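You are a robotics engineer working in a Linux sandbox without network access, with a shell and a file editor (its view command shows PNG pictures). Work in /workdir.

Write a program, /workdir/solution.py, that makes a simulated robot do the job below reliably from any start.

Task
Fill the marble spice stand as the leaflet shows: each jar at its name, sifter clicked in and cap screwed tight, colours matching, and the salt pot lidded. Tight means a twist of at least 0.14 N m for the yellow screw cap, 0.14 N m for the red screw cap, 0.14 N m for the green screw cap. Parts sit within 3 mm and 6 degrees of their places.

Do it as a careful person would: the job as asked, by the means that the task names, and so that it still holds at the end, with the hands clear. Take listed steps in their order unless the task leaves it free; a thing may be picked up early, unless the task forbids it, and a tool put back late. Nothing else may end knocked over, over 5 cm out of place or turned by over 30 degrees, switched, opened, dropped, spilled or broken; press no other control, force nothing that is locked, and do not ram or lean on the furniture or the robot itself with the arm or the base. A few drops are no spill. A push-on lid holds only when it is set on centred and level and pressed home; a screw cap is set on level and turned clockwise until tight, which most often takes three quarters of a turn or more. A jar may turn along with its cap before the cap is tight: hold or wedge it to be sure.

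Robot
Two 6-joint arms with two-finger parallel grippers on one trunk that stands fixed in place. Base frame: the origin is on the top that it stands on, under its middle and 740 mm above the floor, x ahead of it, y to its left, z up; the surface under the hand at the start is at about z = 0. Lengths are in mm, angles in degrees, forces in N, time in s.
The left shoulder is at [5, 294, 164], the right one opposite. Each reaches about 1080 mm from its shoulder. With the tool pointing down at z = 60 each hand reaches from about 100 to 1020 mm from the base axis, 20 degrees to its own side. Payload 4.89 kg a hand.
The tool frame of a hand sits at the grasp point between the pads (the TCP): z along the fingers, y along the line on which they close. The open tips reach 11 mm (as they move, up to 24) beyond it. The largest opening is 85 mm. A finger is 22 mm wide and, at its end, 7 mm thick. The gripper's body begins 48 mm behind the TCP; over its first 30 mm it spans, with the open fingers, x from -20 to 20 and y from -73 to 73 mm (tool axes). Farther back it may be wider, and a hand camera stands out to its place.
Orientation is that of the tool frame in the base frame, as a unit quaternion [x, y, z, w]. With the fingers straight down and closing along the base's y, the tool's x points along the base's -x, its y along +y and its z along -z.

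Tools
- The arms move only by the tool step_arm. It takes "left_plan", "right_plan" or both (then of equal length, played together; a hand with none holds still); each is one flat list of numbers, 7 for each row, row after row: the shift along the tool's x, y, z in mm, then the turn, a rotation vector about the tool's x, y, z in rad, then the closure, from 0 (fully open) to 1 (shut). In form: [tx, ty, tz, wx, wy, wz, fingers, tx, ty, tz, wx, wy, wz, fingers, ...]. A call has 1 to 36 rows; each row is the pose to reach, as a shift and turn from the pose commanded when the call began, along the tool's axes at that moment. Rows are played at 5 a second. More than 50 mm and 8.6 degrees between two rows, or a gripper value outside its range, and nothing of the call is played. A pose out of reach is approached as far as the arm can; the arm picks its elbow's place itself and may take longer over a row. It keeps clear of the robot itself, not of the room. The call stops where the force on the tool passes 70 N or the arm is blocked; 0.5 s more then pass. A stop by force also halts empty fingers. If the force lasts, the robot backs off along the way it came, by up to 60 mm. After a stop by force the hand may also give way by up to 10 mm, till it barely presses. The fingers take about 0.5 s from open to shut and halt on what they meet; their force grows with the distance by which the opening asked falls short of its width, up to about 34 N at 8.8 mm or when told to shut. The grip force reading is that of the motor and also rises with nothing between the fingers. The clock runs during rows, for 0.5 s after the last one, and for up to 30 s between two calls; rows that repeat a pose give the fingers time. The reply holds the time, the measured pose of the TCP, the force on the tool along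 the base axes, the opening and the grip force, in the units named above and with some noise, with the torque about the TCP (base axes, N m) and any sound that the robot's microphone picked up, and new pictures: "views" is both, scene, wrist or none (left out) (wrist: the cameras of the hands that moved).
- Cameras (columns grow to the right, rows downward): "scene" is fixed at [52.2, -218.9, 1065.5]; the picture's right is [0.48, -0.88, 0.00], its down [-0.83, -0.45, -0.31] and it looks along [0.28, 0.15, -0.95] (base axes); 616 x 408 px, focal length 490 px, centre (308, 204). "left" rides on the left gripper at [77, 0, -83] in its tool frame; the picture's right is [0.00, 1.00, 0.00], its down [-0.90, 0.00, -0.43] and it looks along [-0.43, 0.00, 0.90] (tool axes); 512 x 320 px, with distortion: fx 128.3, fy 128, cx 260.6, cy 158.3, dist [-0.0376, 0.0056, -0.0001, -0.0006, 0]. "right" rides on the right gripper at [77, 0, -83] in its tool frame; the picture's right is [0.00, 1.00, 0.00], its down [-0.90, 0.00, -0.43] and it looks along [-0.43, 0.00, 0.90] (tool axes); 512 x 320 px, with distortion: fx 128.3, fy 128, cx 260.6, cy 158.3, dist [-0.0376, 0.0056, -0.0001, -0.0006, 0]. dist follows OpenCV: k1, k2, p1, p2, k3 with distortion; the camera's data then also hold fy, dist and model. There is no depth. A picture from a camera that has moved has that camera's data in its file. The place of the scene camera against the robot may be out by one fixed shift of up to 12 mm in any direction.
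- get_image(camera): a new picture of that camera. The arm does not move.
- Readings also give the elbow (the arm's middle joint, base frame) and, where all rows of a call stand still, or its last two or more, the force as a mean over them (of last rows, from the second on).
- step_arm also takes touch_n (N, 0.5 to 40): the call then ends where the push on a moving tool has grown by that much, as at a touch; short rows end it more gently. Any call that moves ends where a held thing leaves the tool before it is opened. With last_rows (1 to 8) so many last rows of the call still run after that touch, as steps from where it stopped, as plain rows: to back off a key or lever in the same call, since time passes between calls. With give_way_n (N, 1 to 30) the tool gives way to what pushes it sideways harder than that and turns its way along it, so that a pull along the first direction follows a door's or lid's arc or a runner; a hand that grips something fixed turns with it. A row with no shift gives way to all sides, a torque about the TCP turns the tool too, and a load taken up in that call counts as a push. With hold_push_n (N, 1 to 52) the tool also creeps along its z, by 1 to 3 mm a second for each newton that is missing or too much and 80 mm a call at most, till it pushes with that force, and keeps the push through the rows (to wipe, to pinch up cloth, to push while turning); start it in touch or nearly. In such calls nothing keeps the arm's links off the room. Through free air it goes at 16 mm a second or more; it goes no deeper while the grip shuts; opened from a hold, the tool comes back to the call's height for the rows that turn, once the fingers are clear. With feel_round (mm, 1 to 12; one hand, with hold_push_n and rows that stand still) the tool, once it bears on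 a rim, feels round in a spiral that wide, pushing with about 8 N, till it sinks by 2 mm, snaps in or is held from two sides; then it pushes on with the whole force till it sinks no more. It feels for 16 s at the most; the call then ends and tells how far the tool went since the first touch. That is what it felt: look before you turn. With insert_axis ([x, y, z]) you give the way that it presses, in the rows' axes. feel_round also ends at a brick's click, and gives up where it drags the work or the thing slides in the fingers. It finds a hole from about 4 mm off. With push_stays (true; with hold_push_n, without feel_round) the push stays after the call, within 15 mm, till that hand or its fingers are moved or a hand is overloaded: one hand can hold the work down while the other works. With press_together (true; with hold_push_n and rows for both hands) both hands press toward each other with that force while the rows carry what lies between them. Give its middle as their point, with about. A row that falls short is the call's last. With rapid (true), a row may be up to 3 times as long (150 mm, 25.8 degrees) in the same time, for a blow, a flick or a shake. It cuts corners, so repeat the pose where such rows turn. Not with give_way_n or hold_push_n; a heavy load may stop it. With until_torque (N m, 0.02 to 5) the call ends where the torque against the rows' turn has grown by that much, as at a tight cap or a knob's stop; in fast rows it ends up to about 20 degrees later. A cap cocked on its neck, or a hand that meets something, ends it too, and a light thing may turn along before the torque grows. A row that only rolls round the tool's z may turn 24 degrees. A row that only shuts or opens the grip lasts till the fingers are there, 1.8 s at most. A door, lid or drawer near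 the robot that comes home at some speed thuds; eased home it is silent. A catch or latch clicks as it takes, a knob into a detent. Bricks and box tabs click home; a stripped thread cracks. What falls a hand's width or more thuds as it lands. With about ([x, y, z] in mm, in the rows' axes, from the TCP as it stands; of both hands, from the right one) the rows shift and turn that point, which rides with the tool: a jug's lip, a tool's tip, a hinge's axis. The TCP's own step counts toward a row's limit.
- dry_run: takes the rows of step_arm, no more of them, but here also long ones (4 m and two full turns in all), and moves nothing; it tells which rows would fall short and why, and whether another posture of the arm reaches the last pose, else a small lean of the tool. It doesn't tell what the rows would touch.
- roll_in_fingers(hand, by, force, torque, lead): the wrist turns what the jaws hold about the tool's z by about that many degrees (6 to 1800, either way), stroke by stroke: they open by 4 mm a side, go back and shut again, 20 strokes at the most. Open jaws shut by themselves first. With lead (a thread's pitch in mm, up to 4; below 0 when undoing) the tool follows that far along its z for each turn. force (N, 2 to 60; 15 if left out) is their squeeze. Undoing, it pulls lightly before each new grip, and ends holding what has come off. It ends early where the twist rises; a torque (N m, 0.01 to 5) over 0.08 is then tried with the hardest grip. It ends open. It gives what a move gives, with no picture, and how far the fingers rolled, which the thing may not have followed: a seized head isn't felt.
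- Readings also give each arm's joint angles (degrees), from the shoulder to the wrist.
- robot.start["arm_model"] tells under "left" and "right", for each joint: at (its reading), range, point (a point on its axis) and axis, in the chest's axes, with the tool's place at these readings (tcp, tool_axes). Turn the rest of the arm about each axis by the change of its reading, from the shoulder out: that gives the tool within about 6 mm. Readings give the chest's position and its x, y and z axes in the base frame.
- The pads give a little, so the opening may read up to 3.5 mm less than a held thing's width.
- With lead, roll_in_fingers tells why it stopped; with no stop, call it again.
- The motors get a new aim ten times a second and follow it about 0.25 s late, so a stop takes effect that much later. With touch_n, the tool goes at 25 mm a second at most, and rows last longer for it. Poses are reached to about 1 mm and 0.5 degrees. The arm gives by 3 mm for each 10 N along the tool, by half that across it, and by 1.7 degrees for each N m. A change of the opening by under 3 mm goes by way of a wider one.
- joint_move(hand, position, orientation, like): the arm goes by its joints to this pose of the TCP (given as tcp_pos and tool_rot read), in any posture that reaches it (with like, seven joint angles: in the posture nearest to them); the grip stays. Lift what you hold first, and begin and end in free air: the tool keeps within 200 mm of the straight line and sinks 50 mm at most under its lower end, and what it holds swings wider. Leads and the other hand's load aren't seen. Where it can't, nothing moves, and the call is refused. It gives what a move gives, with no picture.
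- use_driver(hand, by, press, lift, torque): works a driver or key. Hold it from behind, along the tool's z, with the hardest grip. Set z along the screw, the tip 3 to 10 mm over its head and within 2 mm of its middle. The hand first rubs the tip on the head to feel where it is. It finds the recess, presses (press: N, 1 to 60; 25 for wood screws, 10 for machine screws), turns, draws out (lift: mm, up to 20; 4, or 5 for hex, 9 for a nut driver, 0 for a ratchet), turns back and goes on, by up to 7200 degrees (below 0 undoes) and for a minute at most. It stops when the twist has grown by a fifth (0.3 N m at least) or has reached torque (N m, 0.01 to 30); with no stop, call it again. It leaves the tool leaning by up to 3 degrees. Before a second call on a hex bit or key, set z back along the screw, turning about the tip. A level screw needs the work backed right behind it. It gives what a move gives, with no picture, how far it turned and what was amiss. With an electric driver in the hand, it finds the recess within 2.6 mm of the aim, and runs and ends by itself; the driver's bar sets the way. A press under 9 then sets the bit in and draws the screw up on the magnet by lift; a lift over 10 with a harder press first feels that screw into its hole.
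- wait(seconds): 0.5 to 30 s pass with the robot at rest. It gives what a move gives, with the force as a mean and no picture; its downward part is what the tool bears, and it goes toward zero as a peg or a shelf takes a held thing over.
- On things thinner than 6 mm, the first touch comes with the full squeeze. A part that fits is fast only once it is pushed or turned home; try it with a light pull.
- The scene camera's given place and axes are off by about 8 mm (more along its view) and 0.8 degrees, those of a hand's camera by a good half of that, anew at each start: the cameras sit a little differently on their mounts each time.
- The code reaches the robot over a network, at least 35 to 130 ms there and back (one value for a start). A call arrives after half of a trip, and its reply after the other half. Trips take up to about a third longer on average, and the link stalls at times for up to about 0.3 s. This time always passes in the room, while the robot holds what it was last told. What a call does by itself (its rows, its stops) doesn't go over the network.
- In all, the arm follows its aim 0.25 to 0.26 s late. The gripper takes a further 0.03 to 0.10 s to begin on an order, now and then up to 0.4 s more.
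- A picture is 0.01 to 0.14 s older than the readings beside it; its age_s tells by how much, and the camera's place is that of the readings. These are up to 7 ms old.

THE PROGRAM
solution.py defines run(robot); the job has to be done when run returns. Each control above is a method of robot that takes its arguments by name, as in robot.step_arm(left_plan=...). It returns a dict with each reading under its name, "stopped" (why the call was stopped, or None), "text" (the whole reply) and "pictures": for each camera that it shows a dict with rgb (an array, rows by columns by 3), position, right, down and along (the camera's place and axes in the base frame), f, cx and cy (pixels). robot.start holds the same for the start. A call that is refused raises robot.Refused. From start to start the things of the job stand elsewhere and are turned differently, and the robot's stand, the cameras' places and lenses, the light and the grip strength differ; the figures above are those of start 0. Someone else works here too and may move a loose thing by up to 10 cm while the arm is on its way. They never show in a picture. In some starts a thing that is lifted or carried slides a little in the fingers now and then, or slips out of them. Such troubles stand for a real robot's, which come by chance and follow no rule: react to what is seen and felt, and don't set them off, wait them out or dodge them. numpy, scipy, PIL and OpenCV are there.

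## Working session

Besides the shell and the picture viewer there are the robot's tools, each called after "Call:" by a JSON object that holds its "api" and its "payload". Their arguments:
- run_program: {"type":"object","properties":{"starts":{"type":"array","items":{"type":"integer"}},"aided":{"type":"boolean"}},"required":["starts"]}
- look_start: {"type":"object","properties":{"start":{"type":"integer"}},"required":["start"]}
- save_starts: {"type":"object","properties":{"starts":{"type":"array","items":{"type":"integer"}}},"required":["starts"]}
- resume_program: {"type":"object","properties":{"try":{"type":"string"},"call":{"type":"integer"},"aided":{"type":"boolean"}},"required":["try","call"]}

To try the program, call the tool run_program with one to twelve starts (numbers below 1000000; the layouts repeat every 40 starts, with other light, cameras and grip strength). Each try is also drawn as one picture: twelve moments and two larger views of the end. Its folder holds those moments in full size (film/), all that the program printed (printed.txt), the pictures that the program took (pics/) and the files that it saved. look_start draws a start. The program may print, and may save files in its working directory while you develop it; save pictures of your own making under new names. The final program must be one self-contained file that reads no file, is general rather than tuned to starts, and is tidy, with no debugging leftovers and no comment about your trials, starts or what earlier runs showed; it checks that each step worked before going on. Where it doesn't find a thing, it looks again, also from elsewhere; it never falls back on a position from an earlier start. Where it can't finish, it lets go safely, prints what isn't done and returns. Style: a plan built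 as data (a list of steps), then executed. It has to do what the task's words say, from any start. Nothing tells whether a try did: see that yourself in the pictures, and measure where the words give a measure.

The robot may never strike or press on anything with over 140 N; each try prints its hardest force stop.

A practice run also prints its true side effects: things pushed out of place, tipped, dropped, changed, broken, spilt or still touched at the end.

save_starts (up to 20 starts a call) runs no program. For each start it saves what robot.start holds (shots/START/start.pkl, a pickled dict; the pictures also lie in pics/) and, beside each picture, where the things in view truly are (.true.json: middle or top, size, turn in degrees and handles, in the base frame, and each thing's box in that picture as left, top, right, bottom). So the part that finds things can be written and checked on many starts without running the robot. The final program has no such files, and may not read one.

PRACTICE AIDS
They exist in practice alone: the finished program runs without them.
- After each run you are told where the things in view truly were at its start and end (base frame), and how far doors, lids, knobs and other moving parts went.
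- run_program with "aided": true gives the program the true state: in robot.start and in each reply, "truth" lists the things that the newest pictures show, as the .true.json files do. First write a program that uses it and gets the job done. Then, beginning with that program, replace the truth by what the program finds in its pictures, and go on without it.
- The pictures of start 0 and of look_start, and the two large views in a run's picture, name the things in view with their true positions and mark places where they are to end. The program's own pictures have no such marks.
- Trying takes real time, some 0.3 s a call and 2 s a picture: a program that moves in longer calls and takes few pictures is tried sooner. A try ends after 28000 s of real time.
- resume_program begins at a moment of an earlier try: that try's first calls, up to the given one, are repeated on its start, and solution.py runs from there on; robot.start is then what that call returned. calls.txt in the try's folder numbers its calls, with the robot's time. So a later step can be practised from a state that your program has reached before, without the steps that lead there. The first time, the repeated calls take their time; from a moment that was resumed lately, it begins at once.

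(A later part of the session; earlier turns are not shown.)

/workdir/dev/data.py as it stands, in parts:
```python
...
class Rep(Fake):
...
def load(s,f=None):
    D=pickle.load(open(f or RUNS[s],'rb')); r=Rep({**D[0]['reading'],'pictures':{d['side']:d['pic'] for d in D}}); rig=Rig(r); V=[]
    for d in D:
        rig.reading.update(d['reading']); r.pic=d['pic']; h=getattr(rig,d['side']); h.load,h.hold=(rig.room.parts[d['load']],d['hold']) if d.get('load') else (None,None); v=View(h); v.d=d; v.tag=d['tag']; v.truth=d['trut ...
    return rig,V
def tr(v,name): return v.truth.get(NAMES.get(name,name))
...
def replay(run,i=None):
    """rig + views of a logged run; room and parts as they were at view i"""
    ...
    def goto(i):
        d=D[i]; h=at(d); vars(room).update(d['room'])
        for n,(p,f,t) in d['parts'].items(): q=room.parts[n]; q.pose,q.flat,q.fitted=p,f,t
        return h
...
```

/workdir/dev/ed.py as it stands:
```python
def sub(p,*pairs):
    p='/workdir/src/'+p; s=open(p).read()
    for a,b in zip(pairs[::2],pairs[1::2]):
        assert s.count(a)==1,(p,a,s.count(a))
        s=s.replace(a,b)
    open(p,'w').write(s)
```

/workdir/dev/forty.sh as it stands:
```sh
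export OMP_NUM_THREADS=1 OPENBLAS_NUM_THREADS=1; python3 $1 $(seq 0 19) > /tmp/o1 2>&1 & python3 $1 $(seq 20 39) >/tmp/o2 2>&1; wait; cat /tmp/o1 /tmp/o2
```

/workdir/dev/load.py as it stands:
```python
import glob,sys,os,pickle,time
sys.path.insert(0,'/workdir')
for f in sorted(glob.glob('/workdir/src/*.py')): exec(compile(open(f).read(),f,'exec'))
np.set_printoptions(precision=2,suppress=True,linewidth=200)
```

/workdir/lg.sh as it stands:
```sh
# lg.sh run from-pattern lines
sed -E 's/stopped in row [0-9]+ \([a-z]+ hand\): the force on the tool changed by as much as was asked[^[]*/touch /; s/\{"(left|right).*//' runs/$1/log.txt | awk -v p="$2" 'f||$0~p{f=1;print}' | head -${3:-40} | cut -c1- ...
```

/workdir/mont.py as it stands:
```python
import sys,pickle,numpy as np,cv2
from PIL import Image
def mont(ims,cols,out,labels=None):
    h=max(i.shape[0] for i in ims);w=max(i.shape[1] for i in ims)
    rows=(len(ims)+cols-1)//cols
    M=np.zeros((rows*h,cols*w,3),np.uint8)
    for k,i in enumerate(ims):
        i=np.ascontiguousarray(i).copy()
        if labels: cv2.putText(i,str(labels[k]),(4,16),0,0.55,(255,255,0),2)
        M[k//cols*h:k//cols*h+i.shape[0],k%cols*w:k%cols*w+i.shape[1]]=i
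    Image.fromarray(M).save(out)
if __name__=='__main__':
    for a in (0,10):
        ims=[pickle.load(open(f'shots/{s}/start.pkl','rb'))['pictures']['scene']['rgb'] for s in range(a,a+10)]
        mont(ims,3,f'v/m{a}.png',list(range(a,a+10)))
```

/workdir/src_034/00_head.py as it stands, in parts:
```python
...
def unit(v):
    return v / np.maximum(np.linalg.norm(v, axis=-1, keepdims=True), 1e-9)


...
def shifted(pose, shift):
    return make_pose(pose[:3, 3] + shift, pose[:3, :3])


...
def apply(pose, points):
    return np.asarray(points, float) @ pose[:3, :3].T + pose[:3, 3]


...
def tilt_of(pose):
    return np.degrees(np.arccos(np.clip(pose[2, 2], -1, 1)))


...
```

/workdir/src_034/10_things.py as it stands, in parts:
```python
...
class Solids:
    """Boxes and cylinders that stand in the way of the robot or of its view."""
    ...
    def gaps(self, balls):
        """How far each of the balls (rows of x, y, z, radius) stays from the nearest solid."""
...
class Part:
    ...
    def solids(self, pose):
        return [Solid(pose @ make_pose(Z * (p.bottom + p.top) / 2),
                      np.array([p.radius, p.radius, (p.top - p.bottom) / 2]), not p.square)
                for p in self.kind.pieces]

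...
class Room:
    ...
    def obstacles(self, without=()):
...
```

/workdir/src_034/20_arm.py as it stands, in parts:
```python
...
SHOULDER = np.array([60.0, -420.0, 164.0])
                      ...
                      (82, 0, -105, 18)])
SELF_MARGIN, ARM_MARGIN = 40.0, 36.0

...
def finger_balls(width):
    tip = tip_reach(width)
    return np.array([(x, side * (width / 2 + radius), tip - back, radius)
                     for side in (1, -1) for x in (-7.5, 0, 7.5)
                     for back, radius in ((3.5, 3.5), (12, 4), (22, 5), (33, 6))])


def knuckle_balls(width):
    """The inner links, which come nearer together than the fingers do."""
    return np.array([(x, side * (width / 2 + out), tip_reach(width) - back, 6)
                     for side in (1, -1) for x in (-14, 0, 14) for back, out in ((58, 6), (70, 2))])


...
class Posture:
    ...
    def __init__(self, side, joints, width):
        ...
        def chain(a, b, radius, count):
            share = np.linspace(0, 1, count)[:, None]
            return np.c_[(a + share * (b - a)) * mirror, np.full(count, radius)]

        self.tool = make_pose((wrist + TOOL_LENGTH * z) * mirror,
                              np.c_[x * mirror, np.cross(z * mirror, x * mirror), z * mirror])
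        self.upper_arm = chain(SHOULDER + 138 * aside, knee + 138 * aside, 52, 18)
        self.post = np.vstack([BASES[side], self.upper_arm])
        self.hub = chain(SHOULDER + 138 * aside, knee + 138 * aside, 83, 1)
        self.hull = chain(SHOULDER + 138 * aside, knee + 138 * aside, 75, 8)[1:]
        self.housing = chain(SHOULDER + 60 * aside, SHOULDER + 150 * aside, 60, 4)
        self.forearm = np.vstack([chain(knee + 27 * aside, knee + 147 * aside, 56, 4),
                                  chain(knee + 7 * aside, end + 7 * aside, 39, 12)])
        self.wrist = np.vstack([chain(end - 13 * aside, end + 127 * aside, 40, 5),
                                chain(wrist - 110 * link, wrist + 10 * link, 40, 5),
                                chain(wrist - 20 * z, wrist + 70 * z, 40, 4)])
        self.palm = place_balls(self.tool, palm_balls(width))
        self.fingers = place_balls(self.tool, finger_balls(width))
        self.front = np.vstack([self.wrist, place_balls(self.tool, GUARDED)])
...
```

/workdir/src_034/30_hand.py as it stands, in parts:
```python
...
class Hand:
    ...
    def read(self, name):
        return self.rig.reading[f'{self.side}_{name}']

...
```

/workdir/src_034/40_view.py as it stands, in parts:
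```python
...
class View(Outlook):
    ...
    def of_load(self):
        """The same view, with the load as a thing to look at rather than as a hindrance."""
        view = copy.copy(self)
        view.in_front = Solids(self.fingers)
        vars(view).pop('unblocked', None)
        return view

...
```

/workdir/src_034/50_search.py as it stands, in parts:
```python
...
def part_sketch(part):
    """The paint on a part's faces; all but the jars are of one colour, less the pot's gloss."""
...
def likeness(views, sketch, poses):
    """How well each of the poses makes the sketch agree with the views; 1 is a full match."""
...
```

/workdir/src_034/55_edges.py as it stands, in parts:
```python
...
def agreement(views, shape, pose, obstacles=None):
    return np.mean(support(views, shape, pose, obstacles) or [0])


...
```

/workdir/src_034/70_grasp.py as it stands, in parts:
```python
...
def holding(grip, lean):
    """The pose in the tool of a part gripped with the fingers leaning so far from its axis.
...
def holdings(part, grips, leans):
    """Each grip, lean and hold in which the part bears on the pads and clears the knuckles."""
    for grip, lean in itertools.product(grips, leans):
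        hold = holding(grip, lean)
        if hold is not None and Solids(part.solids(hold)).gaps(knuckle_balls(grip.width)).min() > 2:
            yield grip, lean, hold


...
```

```bash
cd /workdir; cat > /tmp/e.py <<'E'
exec(open('dev/ed.py').read())
sub('70_grasp.py','''    """Each grip, lean and hold in which the part bears on the pads and clears the knuckles."""
    for grip, lean in itertools.product(grips, leans):
        hold = holding(grip, lean)
        if hold is not None and Solids(part.solids(hold)).gaps(knuckle_balls(grip.width)).min() > 2:
            yield grip, lean, hold
''','''    """Each grip, lean and hold in which the pads bear on the grip and nothing else touches."""
    for grip, lean in itertools.product(grips, leans):
        hold = holding(grip, lean)
        if hold is not None:
            body = Solids(part.solids(hold))
            if (body.gaps(finger_balls(grip.width)).min() > -1
                    and body.gaps(knuckle_balls(grip.width)).min() > 2):
                yield grip, lean, hold
''')
E
python3 /tmp/e.py; (time sh dev/forty.sh dev/feas.py) 2>&1 | tail -40; cat dev/hold.py
```

```text
2 parj(l l30 neck) 12s
6 turj(r l70) 12s
12 parj(l l30 neck) 8s
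14 papj(l l75) papj(l l60) 8s
21 parj(l l120 low) 12s
26 papj(l l75) 9s
35 turj(l l105) turj(r l60) 11s
37 papj(l l75) papj(l l60) 9s
38 papj(l l75) 9s
39 parj(r l90) parj(l l50) 9s

real	2m56.056s
user	5m36.396s
sys	0m0.669s
exec(open('/workdir/dev/data.py').read())
runs=sorted(f.split('/')[-2] for f in glob.glob('/workdir/runs/01[5-9]_*/data.pkl'))
def cases(runs=runs):
    for run in runs:
        rig,V=replay(run); last=None
        for i,v in enumerate(V):
            if v.d['load'] is None: last=None; continue
            if 'find_stand' in v.tag: continue
            h=rig.goto(i)
            if last is None: last=h.hold
            h.hold=last
            t=tr(v,h.load.name); err=np.array(t['centre'])-apply(v.tool@h.hold,Z*h.load.height/2)
            yield run,i,rig,h,v,v.tool[:3,:3].T@err,t
if __name__=='__main__':
    out=[]
    for run,i,rig,h,v,err,t in cases():
        part=h.load; view=v.of_load(); shape=partial(part_edges,part)
        down=unit((v.tool[:3,:3].T@-Z)*[1,0,1])
        zs=np.arange(-2,31,1.0)
        sc=[np.mean(support([view],shape,v.tool@shifted(h.hold,down*z),None) or [0]) for z in zs]
        lk=likeness([view],part_sketch(part),np.array([v.tool@shifted(h.hold,down*z) for z in zs]))
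        out.append((run,i,part.name,180-tilt_of(h.hold),err,t['tilt'],tilt_of(v.tool@h.hold),np.array(sc),lk))
    pickle.dump(out,open('/tmp/hold.pkl','wb'))
```

```bash
cd /workdir; grep -n "attempt" runs/034_start322/log.txt | head -20; sh lg.sh 034_start322 '=== .* cap' 60 200
```

```text
13:  87.9 #46  attempt =========== parsley jar
33: 203.6 #103 attempt =========== turmeric jar
53: 283.4 #154 attempt =========== paprika jar
73: 361.7 #201 attempt =========== red sifter
94: 446.2 #252 attempt =========== yellow sifter
115: 529.0 #306 attempt =========== green sifter
128: 568.4 #334 attempt =========== yellow cap
153: 684.1 #407 attempt =========== yellow cap
165: 780.5 #438 attempt =========== green cap
178: 885.4 #470 attempt =========== red cap
190: 970.8 #499 attempt =========== salt pot
202:1015.5 #528 attempt =========== salt pot lid
217:1070.2 #563 attempt =========== salt pot lid
 568.4 #334 attempt =========== yellow cap
 574.9 #340   inspect v86 True [ 248.5 -298.4   13.7] flat False err [-0.5  0.6 -0.3] tilt 12.8/13
 574.9 #340   take right grip 44 open 68 lean 15 tooltilt 10 yaw 50
 583.6 #344     track_part v87 yellow cap agreed 0.84 moved [ 0.2  0.4 -0.7] err [-0.2  1.  -1. ] tilt 12.8/13
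 591.9 #351   take v87 done w 44.1
 593.9 #352   set_down 
 593.9 #353     check_hold v88 err [ 0.4  0.6 -1.2] tilt 12.8/15 gripz 26.2
 603.2 #356     > r touch_n=3 | touch [ 339.5 -340.7   25.8] F [-0.9  0.5 -0.3] w 44.1 
 604.5 #357     release v88 [ 339.4 -340.7   25.8]
 611.7 #364   inspect v91 True [ 339.7 -340.4   10. ] flat True err [-0.3  0.6 -0. ] tilt 0.0/0
 611.7 #364   take right grip 44 open 68 lean 0 tooltilt 0 yaw -15
 621.0 #368     track_part v92 yellow cap agreed 0.98 moved [0.  0.3 0. ] err [-0.3  0.9  0. ] tilt 0.0/0
 626.3 #372   take v92 done w 43.6
 628.2 #374   check_hold v93 err [-0.2  0.6  0. ] tilt 0.0/0 gripz 25.7
 633.6 #376   track_stand v94 True stand err [-1.   0.5] -0.3
 633.6 #376   check_hold v94 err [-0.5 -0.8 -6.5] tilt 0.3/1 gripz 25.7
 642.5 #383   track_stand v95 True stand err [-0.9  0.4] -0.2
 642.5 #383   check_hold v95 err [ -0.4  -0.9 -12. ] tilt 0.2/1 gripz 25.7
 651.3 #390   track_stand v96 True stand err [-0.7  0.2] -0.1
 651.3 #390   check_hold v96 err [  0.1  -0.5 -12.6] tilt 0.6/1 gripz 25.7
 661.7 #398   TROUBLE in set_on : the yellow cap does not go onto its seat l [305.6 129.4 599.9] F [0.4 0.4 0.4] w 55.9 r [360.1 233.5 146.5] F [ 0.2  0.  -0.3] w 43.0
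 662.8 #399   set_down 
 662.8 #400     check_hold v97 err [ -0.   -0.8 -12.3] tilt 0.1/1 gripz 25.7
 675.4 #403     > r touch_n=3 | touch [ 382.2 -340.6   22.2] F [-0.3  0.4  1.4] w 43.0 
 676.7 #404     release v97 [ 382.2 -340.6   22.2]
 684.1 #407 attempt =========== yellow cap
 690.1 #413   inspect v100 True [ 381.1 -340.8   10. ] flat True err [ 0.1  0.2 -0. ] tilt 0.0/0
 690.1 #413   take right grip 44 open 68 lean 0 tooltilt 0 yaw -88
 702.2 #417     track_part v101 yellow cap agreed 0.93 moved [ 0.5  0.1 -0. ] err [ 0.6  0.3 -0. ] tilt 0.0/0
 710.0 #423   take v101 done w 43.4
 711.9 #425   check_hold v102 err [-0.2  0.5  0.1] tilt 0.0/0 gripz 26.9
 717.8 #427   track_stand v103 True stand err [-0.6  0.3] -0.2
 717.8 #427   check_hold v103 err [-0.3 -0.  -6.3] tilt 0.3/0 gripz 26.9
 725.2 #432   > r touch_n=7 | touch [358.9 233.2 115.5] F [ 0.2 -0.5  1.2] w 43.4 
 772.8 #433   > r by=900 force=25 torque=0.25 lead=3.0 | the twist at the wrist rose to the torque asked for [360.4 232.3 113.5] F [-0.1 -0.5  0.3] w 64.7 {'fingers rolled': 540.0, 'strokes': 6}
 779.3 #437   > r touch_n=6 | touch [359.3 231.4 133.2] F [-0.4  0.8  0.6] w 0.0 
 780.5 #438   press v103 -0.8635320306433698
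 780.5 #438 attempt =========== green cap
 786.9 #444   inspect v106 True [ 330.4 -174.    18. ] flat True err [-0.6 -0.  -0. ] tilt 0.0/0
 786.9 #444   take right grip 44 open 68 lean 0 tooltilt 0 yaw 42
 794.9 #448     track_part v107 green cap agreed 0.98 moved [ 0.1  0.1 -0. ] err [-0.4  0.1 -0. ] tilt 0.0/0
 800.2 #452   take v107 done w 43.6
 802.0 #454   check_hold v108 err [-1.2 -0.9  0.2] tilt 0.2/0 gripz 25.2
 804.9 #456   track_stand v109 True stand err [-0.4  0.8] -0.1
 804.9 #456   check_hold v109 err [-0.7 -0.6  0.4] tilt 0.6/1 gripz 25.2
 810.2 #460   > r touch_n=7 | touch [349.3  84.5 130.2] F [-0.2  0.   0.1] w 43.6 
 828.0 #461   > r hold_push_n=10 feel_round=3 | None [349.6  86.3 120. ] F [-3.8 -5.5  8.9] w 43.4 {'the right tool went since the first touch': [0.4, 1.9, 0.4]}
 875.4 #462   > r by=900 force=25 torque=0.25 lead=3.0 | the twist at the wrist rose to the torque asked for [350.3  84.8 117.7] F [ 0.2 -0.3  0.3] w 64.7 {'fingers rolled': 531.0, 'strokes': 6}
 884.2 #469   > r touch_n=6 | touch [347.9  84.7 133.5] F [0.3 0.3 0.9] w 0.0 
 885.4 #470   press v109 -0.5635320306433584
 885.4 #470 attempt =========== red cap
 890.7 #476   inspect v112 True [327.5 -91.7  18. ] flat True err [-0.5  0.3 -0. ] tilt 0.0/0
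 890.7 #476   take right grip 44 open 68 lean 0 tooltilt 0 yaw 47
 899.2 #480     track_part v113 red cap agreed 1.00 moved [-0.2 -0.4  0. ] err [-0.7 -0.1  0. ] tilt 0.0/0
 904.6 #484   take v113 done w 43.5
 906.3 #486   check_hold v114 err [-0.4 -0.3 -0.3] tilt 0.0/0 gripz 26.5
 909.0 #488   track_stand v115 True stand err [-0.3  0.6] -0.1
 909.0 #488   check_hold v115 err [-0.7  0.  -0.4] tilt 0.3/1 gripz 26.5
 915.1 #492   > r touch_n=7 | touch [354.9 158.7 121. ] F [ 1.5 -0.7  0.9] w 43.5 
 962.9 #493   > r by=900 force=25 torque=0.25 lead=3.0 | the twist at the wrist rose to the torque asked for [354.6 158.5 117.7] F [-0.7 -0.3  0.5] w 64.8 {'fingers rolled': 530.0, 'strokes': 6}
```

```bash
cd /workdir; cat > dev/hold2.py <<'E'
exec(open('/workdir/dev/data.py').read())
runs=sorted(f.split('/')[-2] for f in glob.glob('/workdir/runs/0*_*/data.pkl') if f.split('/')[-2][:3] in ('016','017','023','032','033','034'))
k=int(sys.argv[1]); out=[]
for run in runs[k::2]:
    rig,V=replay(run); last=None
    for i,v in enumerate(V):
        if v.d['load'] is None: last=None; continue
        if 'find_stand' in v.tag: continue
        h=rig.goto(i)
        if last is None: last=h.hold
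        h.hold=last
        t=tr(v,h.load.name); err=v.tool[:3,:3].T@(np.array(t['centre'])-apply(v.tool@h.hold,Z*h.load.height/2))
        part=h.load; view=v.of_load(); shape=partial(part_edges,part)
        down=unit((v.tool[:3,:3].T@-Z)*[1,0,1])
        zs=np.arange(-16,31,1.0)
        sc=[agreement([view],shape,v.tool@shifted(h.hold,down*z)) for z in zs]
        lk=likeness([view],part_sketch(part),np.array([v.tool@shifted(h.hold,down*z) for z in zs]))
        out.append((run,i,part.name,180-tilt_of(h.hold),err,err@down,t['tilt'],tilt_of(v.tool@h.hold),np.array(sc),lk,part.height-h.grip.height+h.grip.depth))
    del V,rig
pickle.dump(out,open(f'/tmp/hold{k}.pkl','wb'))
E
export OMP_NUM_THREADS=1 OPENBLAS_NUM_THREADS=1; (python3 dev/hold2.py 0 & python3 dev/hold2.py 1; wait) 2>&1 | tail; ls -la /tmp/hold?.pkl
```

```text
-rw-r--r-- 1 agent agent 740647 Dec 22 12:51 /tmp/hold0.pkl
-rw-r--r-- 1 agent agent 659554 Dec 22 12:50 /tmp/hold1.pkl
```

```bash
cd /workdir; cat > /tmp/h2.py <<'E'
import pickle,numpy as np
np.set_printoptions(precision=1,suppress=True,linewidth=200)
D=pickle.load(open('/tmp/hold0.pkl','rb'))+pickle.load(open('/tmp/hold1.pkl','rb'))
zs=np.arange(-16,31,1.0); z0=16
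print(len(D))
for run,i,n,lean,err,d,tt,mt,sc,lk,top in sorted(D,key=lambda d:d[:2]):
    ok=(zs<top)&(zs>=-14)
    tot=np.where(ok,sc+lk,-9); b=tot.argmax()
    old=0
    ok0=ok&(zs>=0)
    if lk[ok0].max()>lk[z0]+0.2: old=zs[np.where(ok0,sc+lk,-9).argmax()]
    if np.linalg.norm(err)>2.6 or (abs(zs[b])>2 and tot[b]>tot[z0]+0.1):
        print(run,i,n,f'lean {lean:.0f} err {err} d {d:.1f} tilt {tt}/{mt:.0f} | old {old} best {zs[b]} gain sc {sc[b]-sc[z0]:.2f} lk {lk[b]-lk[z0]:.2f} maxlk {lk[ok].max()-lk[z0]:.2f} sc {sc[b]:.2f}')
E
python3 /tmp/h2.py | cut -c1-170
```

```text
1467
016_start10 20 turmeric jar lean 0 err [ 0.4 -0.7  5.6] d 5.6 tilt 0/0 | old 7.0 best 7.0 gain sc 0.32 lk 0.48 maxlk 0.48 sc 0.52
016_start10 89 salt pot lid lean 0 err [-2.3  0.1 -0.8] d -0.8 tilt 8/0 | old 0 best -6.0 gain sc 0.11 lk 0.06 maxlk 0.07 sc 0.41
016_start10 90 salt pot lid lean 0 err [-0.3  0.  -2.3] d -2.3 tilt 2/0 | old 0 best -3.0 gain sc 0.27 lk 0.03 maxlk 0.05 sc 0.58
016_start14 94 salt pot lid lean 0 err [-0.5 -0.5 -0.5] d -0.5 tilt 1/1 | old 0 best 4.0 gain sc 0.00 lk 0.11 maxlk 0.11 sc 0.50
016_start5 99 salt pot lid lean 0 err [ 1.6 -0.  -0.6] d -0.6 tilt 1/0 | old 0 best 3.0 gain sc 0.27 lk 0.15 maxlk 0.15 sc 0.80
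016_start7 26 paprika jar lean 0 err [ 0.7 -0.  23.1] d 23.1 tilt 1/0 | old 23.0 best 23.0 gain sc 0.61 lk 1.01 maxlk 1.01 sc 0.86
016_start7 27 paprika jar lean 0 err [ 1.1 -0.1 23. ] d 23.0 tilt 0/0 | old 23.0 best 23.0 gain sc 0.59 lk 1.02 maxlk 1.02 sc 0.88
017_start1 28 paprika jar lean 0 err [0.5 0.1 3.6] d 3.6 tilt 0/1 | old 4.0 best 4.0 gain sc 0.42 lk 0.34 maxlk 0.34 sc 0.62
017_start15 78 yellow cap lean 15 err [ 0.8  0.3 -2.6] d -2.6 tilt 8/14 | old 0 best 0.0 gain sc 0.00 lk 0.00 maxlk 0.02 sc 0.75
017_start15 84 yellow cap lean 0 err [-0.1 -0.3 -2.7] d -2.7 tilt 1/0 | old 0 best -2.0 gain sc 0.20 lk 0.10 maxlk 0.10 sc 0.67
017_start15 96 red cap lean 0 err [-1.  -0.1 -2.8] d -2.8 tilt 0/0 | old 0 best -3.0 gain sc 0.40 lk 0.39 maxlk 0.39 sc 0.75
017_start15 97 red cap lean 0 err [-0.9  0.2 -2.6] d -2.6 tilt 0/0 | old 0 best -1.0 gain sc 0.07 lk 0.02 maxlk 0.02 sc 0.67
017_start15 116 salt pot lid lean 0 err [-0.8 -0.4  0.4] d 0.4 tilt 0/0 | old 0 best 3.0 gain sc 0.09 lk 0.05 maxlk 0.07 sc 0.45
017_start16 21 turmeric jar lean 0 err [ 0.4 -0.1  5.6] d 5.6 tilt 1/0 | old 6.0 best 6.0 gain sc 0.42 lk 0.65 maxlk 0.65 sc 0.68
017_start21 134 salt pot lid lean 0 err [ 0.2  0.5 -2.8] d -2.8 tilt 0/0 | old 0 best -2.0 gain sc 0.30 lk -0.03 maxlk 0.01 sc 0.75
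017_start22 28 paprika jar lean 0 err [0.7 0.5 3.2] d 3.2 tilt 1/1 | old 0 best 3.0 gain sc 0.32 lk 0.15 maxlk 0.15 sc 0.55
017_start22 34 parsley jar lean 15 err [-1.8 -0.1 11.5] d 11.6 tilt 7/0 | old 0 best 7.0 gain sc 0.19 lk 0.19 maxlk 0.19 sc 0.47
017_start38 32 paprika jar lean 40 err [ 0.8 -0.2  1. ] d -0.0 tilt 90/91 | old 0 best -3.0 gain sc 0.33 lk 0.01 maxlk 0.01 sc 0.46
023_start17 24 parsley jar lean 0 err [-0.6  0.1  3.6] d 3.6 tilt 0/0 | old 0 best 3.0 gain sc 0.44 lk 0.20 maxlk 0.20 sc 0.72
023_start17 25 parsley jar lean 0 err [0.  0.1 6.7] d 6.7 tilt 0/0 | old 6.0 best 6.0 gain sc 0.43 lk 0.61 maxlk 0.61 sc 0.66
023_start17 31 turmeric jar lean 0 err [0.4 0.4 2.7] d 2.7 tilt 0/0 | old 0 best 2.0 gain sc 0.42 lk 0.03 maxlk 0.04 sc 0.72
023_start17 32 turmeric jar lean 0 err [-0.1 -0.6  3.3] d 3.3 tilt 0/0 | old 0 best 2.0 gain sc 0.26 lk 0.04 maxlk 0.04 sc 0.55
023_start17 39 paprika jar lean 0 err [-0.1  0.3  3. ] d 3.0 tilt 0/1 | old 0 best 3.0 gain sc 0.50 lk 0.18 maxlk 0.18 sc 0.72
023_start18 108 salt pot lid lean 0 err [0.1 0.1 0.2] d 0.2 tilt 0/0 | old 0 best 3.0 gain sc 0.05 lk 0.16 maxlk 0.18 sc 0.65
023_start23 50 red sifter lean 30 err [-0.8  0.1 -1. ] d -1.0 tilt 30/27 | old 0 best -3.0 gain sc 0.22 lk 0.08 maxlk 0.08 sc 0.54
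023_start24 24 parsley jar lean 30 err [ 1.1 -0.3 -0.3] d -0.8 tilt 0/0 | old 0 best 4.0 gain sc 0.07 lk 0.06 maxlk 0.07 sc 0.54
023_start27 32 turmeric jar lean 0 err [0.1 0.  4.2] d 4.2 tilt 0/1 | old 3.0 best 3.0 gain sc 0.22 lk 0.31 maxlk 0.31 sc 0.45
023_start27 93 salt pot lid lean 0 err [-0.9  0.   0.2] d 0.2 tilt 0/0 | old 0 best 3.0 gain sc 0.00 lk 0.12 maxlk 0.12 sc 0.55
023_start29 30 parsley jar lean 0 err [-0.2 -0.   3.4] d 3.4 tilt 0/0 | old 3.0 best 3.0 gain sc 0.33 lk 0.22 maxlk 0.22 sc 0.64
023_start29 50 yellow sifter lean 40 err [-0.  -0.3 -0. ] d 0.0 tilt 0/0 | old 0 best -7.0 gain sc 0.13 lk 0.33 maxlk 0.39 sc 0.43
023_start29 100 green cap lean 0 err [-0.9  0.2 -6.1] d -6.1 tilt 0/1 | old 0 best -5.0 gain sc 0.48 lk 0.48 maxlk 0.48 sc 0.60
032_start32 105 salt pot lid lean 0 err [-0.3 -0.6 -0.3] d -0.3 tilt 0/0 | old 0 best 3.0 gain sc 0.10 lk -0.00 maxlk 0.02 sc 0.50
032_start33 77 yellow sifter lean 0 err [-0.6 -0.3  2.6] d 2.6 tilt 0/1 | old 3.0 best 3.0 gain sc 0.64 lk 0.34 maxlk 0.34 sc 0.83
032_start33 113 salt pot lid lean 0 err [-2.  -0.4 -0.7] d -0.7 tilt 0/0 | old 0 best 5.0 gain sc 0.02 lk 0.10 maxlk 0.11 sc 0.52
032_start48 45 red sifter lean 40 err [1.  0.1 0.8] d 0.0 tilt 0/0 | old 0 best -5.0 gain sc 0.13 lk 0.24 maxlk 0.32 sc 0.47
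032_start69 112 salt pot lean 0 err [-0.1 -0.1  4.9] d 4.9 tilt 0/0 | old 5.0 best 5.0 gain sc 0.54 lk 0.49 maxlk 0.53 sc 0.61
032_start69 113 salt pot lean 0 err [0.7 0.5 4.4] d 4.4 tilt 1/0 | old 5.0 best 5.0 gain sc 0.59 lk 0.57 maxlk 0.57 sc 0.67
033_start45 52 paprika jar lean 0 err [0.6 0.3 4. ] d 4.0 tilt 0/1 | old 4.0 best 4.0 gain sc 0.39 lk 0.38 maxlk 0.38 sc 0.56
033_start64 32 parsley jar lean 75 err [ 1.4  0.2 -0.5] d -0.9 tilt 97/96 | old 0 best 3.0 gain sc 0.12 lk 0.01 maxlk 0.03 sc 0.61
033_start64 45 parsley jar lean 90 err [-3.3 -4.3 21.5] d 21.5 tilt 62/90 | old 0 best 6.0 gain sc 0.21 lk 0.02 maxlk 0.04 sc 0.37
033_start64 46 parsley jar lean 90 err [-4.4 -4.9 23.4] d 23.4 tilt 59/90 | old 0 best -5.0 gain sc 0.04 lk 0.05 maxlk 0.05 sc 0.18
033_start64 47 parsley jar lean 90 err [-4.5 -5.  23.6] d 23.6 tilt 59/90 | old 0 best -6.0 gain sc 0.06 lk 0.06 maxlk 0.06 sc 0.22
033_start64 55 turmeric jar lean 50 err [ 6.7 -0.5  3.1] d 6.6 tilt 50/88 | old 0 best -5.0 gain sc 0.20 lk 0.01 maxlk 0.14 sc 0.30
034_start322 36 turmeric jar lean 30 err [-1.  -0.2  2.4] d 2.6 tilt 1/0 | old 0 best 0.0 gain sc 0.00 lk 0.00 maxlk 0.01 sc 0.45
034_start322 42 turmeric jar lean 0 err [-0.1 -0.3  6.7] d 6.7 tilt 0/0 | old 6.0 best 6.0 gain sc 0.37 lk 0.57 maxlk 0.58 sc 0.59
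034_start322 94 yellow cap lean 0 err [-0.9 -0.2 -6.5] d -6.5 tilt 1/0 | old 0 best -6.0 gain sc 0.45 lk 0.32 maxlk 0.32 sc 0.56
034_start322 95 yellow cap lean 0 err [ -1.   -0.1 -12. ] d -12.0 tilt 1/0 | old 0 best -12.0 gain sc 0.42 lk 0.42 maxlk 0.42 sc 0.53
034_start322 96 yellow cap lean 0 err [ -0.4   0.2 -12.6] d -12.6 tilt 1/1 | old 0 best -12.0 gain sc 0.45 lk 0.31 maxlk 0.32 sc 0.62
034_start322 97 yellow cap lean 0 err [ -0.7   0.2 -12.3] d -12.3 tilt 1/0 | old 0 best -12.0 gain sc 0.47 lk 0.13 maxlk 0.19 sc 0.64
034_start322 103 yellow cap lean 0 err [-0.1 -0.2 -6.3] d -6.3 tilt 0/0 | old 0 best -6.0 gain sc 0.43 lk 0.25 maxlk 0.25 sc 0.64
034_start332 108 salt pot lid lean 0 err [-1.2  0.2  0.4] d 0.4 tilt 0/0 | old 0 best 4.0 gain sc 0.24 lk 0.07 maxlk 0.10 sc 0.59
034_start355 30 parsley jar lean 0 err [-0.2 -0.1  3. ] d 3.0 tilt 0/0 | old 0 best 3.0 gain sc 0.48 lk 0.13 maxlk 0.13 sc 0.66
034_start355 47 turmeric jar lean 0 err [-0.1 -0.1  8.8] d 8.8 tilt 0/0 | old 8.0 best 8.0 gain sc 0.54 lk 0.74 maxlk 0.75 sc 0.65
```

```bash
cd /workdir; grep -n -B14 -A8 LEANT runs/034_start335/log.txt | cut -c1-230; grep -c LEANT runs/03[234]_*/log.txt | grep -v ":0"; ls runs/034_start335
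```

```text
50- 254.4 #138   check_hold v43 err [ 0.2 -0.  -0.7] tilt 0.2/0 dyaw -0.6 gripz 62.8
51- 257.3 #140   track_stand v44 True stand err [ 0.1 -0. ] 0.2
52- 257.3 #140   check_hold v44 err [ 0.4 -0.1 -0.5] tilt 0.7/1 dyaw -0.5 gripz 62.8
53- 266.6 #144   > l touch_n=7 | touch [233.3  19.9  76.6] F [1.1 0.1 1.1] w 43.9 
54- 267.9 #145   release v44 [233.2  19.9  76.4]
55- 270.6 #148   track_stand v45 True stand err [-0.1 -0. ] 0.2
56- 270.6 #148   track_part v45 paprika jar agreed 1.00 moved [-0.4  1.3  0. ] err [-0.   0.4 -0. ] tilt 0.0/0 dyaw 0.2
57- 270.6 #148 attempt =========== red sifter
58- 277.5 #154   inspect v48 True [ 170.  -363.8    9.9] flat False err [-1.   0.2 -0.1] tilt 25.1/25
59- 277.5 #154   take left grip 36 open 60 lean 40 tooltilt 24 yaw -155
60- 294.8 #159     track_part v49 red sifter agreed 0.92 moved [-1.5 -1.3 -1.2] err [-2.5 -1.1 -1.4] tilt 25.1/25
61- 300.0 #163   take v49 done w 36.3
62- 301.8 #164   set_down 
63- 301.8 #165     check_hold v50 err [-0.3 -0.6 -0.1] tilt 25.1/24 gripz 26.6
64: 314.5 #168     > l touch_n=3 | touch LEANT the left forearm leant on something, up to 7 N [ 369.3 -254.6   35.4] F [-0.9  0.3  1.2] w 36.3 {'the left forearm leant on something, up to 7 N': ''}
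65- 315.8 #169     release v50 [ 370.4 -254.6   35.3]
66- 330.6 #177   inspect v53 True [ 378.  -259.6   13. ] flat True err [0.  0.4 0. ] tilt 0.0/0
67- 330.6 #177   take right grip 36 open 60 lean 0 tooltilt 0 yaw 30
68- 339.0 #181     track_part v54 red sifter agreed 0.98 moved [0.1 0.3 0. ] err [0.2 0.7 0. ] tilt 0.0/0
69- 343.9 #185   take v54 done w 35.2
70- 345.6 #187   check_hold v55 err [ 0.2  0.2 -1. ] tilt 0.0/1 gripz 28.7
71- 348.9 #189   track_stand v56 True stand err [-0.2 -0.4] 0.1
72- 348.9 #189   check_hold v56 err [ 0.5 -0.2 -0.2] tilt 0.6/1 gripz 28.7
runs/033_start64/log.txt:9
runs/034_start335/log.txt:1
calls.txt
data.pkl
film.png
log.txt
printed.txt
solution.py
```

```bash
cd /workdir; cat > /tmp/e.py <<'E'
exec(open('dev/ed.py').read())
sub('20_arm.py','''        self.hull = chain(SHOULDER + 138 * aside, knee + 138 * aside, 75, 8)[1:]
''','''        self.hull = np.vstack([chain(SHOULDER + 138 * aside, knee + 138 * aside, 75, 8)[1:],
                               chain(knee + 7 * aside, end + 7 * aside, 60, 9)])
''')
E
python3 /tmp/e.py
cat > /tmp/fa.py <<'E'
exec(open('/workdir/dev/data.py').read())
# smallest gap between the forearm's axis and the room at every logged view, where no contact was reported
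out=[]
for f in sorted(glob.glob('runs/03[24]_*/data.pkl')):
    run=f.split('/')[1]; rig,V=replay(run)
    for i,v in enumerate(V):
        if i<22: continue
        h=rig.goto(i); P=h.posture; ob=rig.room.obstacles([h.load])
        g=ob.gaps(P.forearm[4:])+39
        out.append((g.min(),g.argmin(),run,i))
for o in sorted(out)[:8]: print(o)
E
python3 /tmp/fa.py; (time sh dev/forty.sh dev/feas.py) 2>&1 | tail -40
```

```text
(np.float64(57.99662891204537), np.int64(0), '034_start341', 62)
(np.float64(59.462322804037626), np.int64(0), '034_start341', 30)
(np.float64(59.9808384365042), np.int64(0), '034_start326', 24)
(np.float64(59.98851015016453), np.int64(0), '032_start36', 31)
(np.float64(60.055276776561186), np.int64(0), '034_start341', 66)
(np.float64(63.463835444677784), np.int64(0), '034_start341', 29)
(np.float64(64.34094243345248), np.int64(0), '034_start341', 61)
(np.float64(68.74574206252464), np.int64(0), '032_start33', 23)
2 parj(l l30 neck) 12s
6 turj(r l70) 13s
12 parj(l l30 neck) 9s
14 papj(l l75) papj(l l60) 8s
21 parj(l l120 low) 13s
26 papj(l l75) 10s
35 turj(l l105) turj(r l60) 13s
37 papj(l l75) papj(l l60) 8s
38 papj(l l75) 9s
39 parj(r l90) parj(l l50) 8s

real	2m56.211s
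user	5m38.207s
sys	0m0.567s
```

```bash
cd /workdir; sed -i 's/SELF_MARGIN, ARM_MARGIN = 40.0, 36.0/SELF_MARGIN, ARM_MARGIN = 40.0, 42.0/' src/20_arm.py; (time sh dev/forty.sh dev/feas.py) 2>&1 | tail -40; python3 dev/unused.py; awk 'length>100' src/*.py; cat src/*.py > solution.py; python3 -c "import solution" ; rm -rf __pycache__
```

```text
2 parj(l l30 neck) 9s
6 turj(r l70) 10s
12 parj(l l30 neck) 8s
14 papj(l l75) papj(l l60) 7s
21 parj(l l120 low) 10s
26 papj(l l75) 8s
35 turj(l l105) turj(r l60) 10s
37 papj(l l75) papj(l l60) 8s
38 papj(l l75) 9s
39 parj(r l90) parj(l l50) 9s

real	2m30.506s
user	4m48.997s
sys	0m0.406s
arg stand_edges eye
arg underside_edges eye
def run
undefined set()
no doc ['__init__', '__init__', '__init__', '__init__']
```

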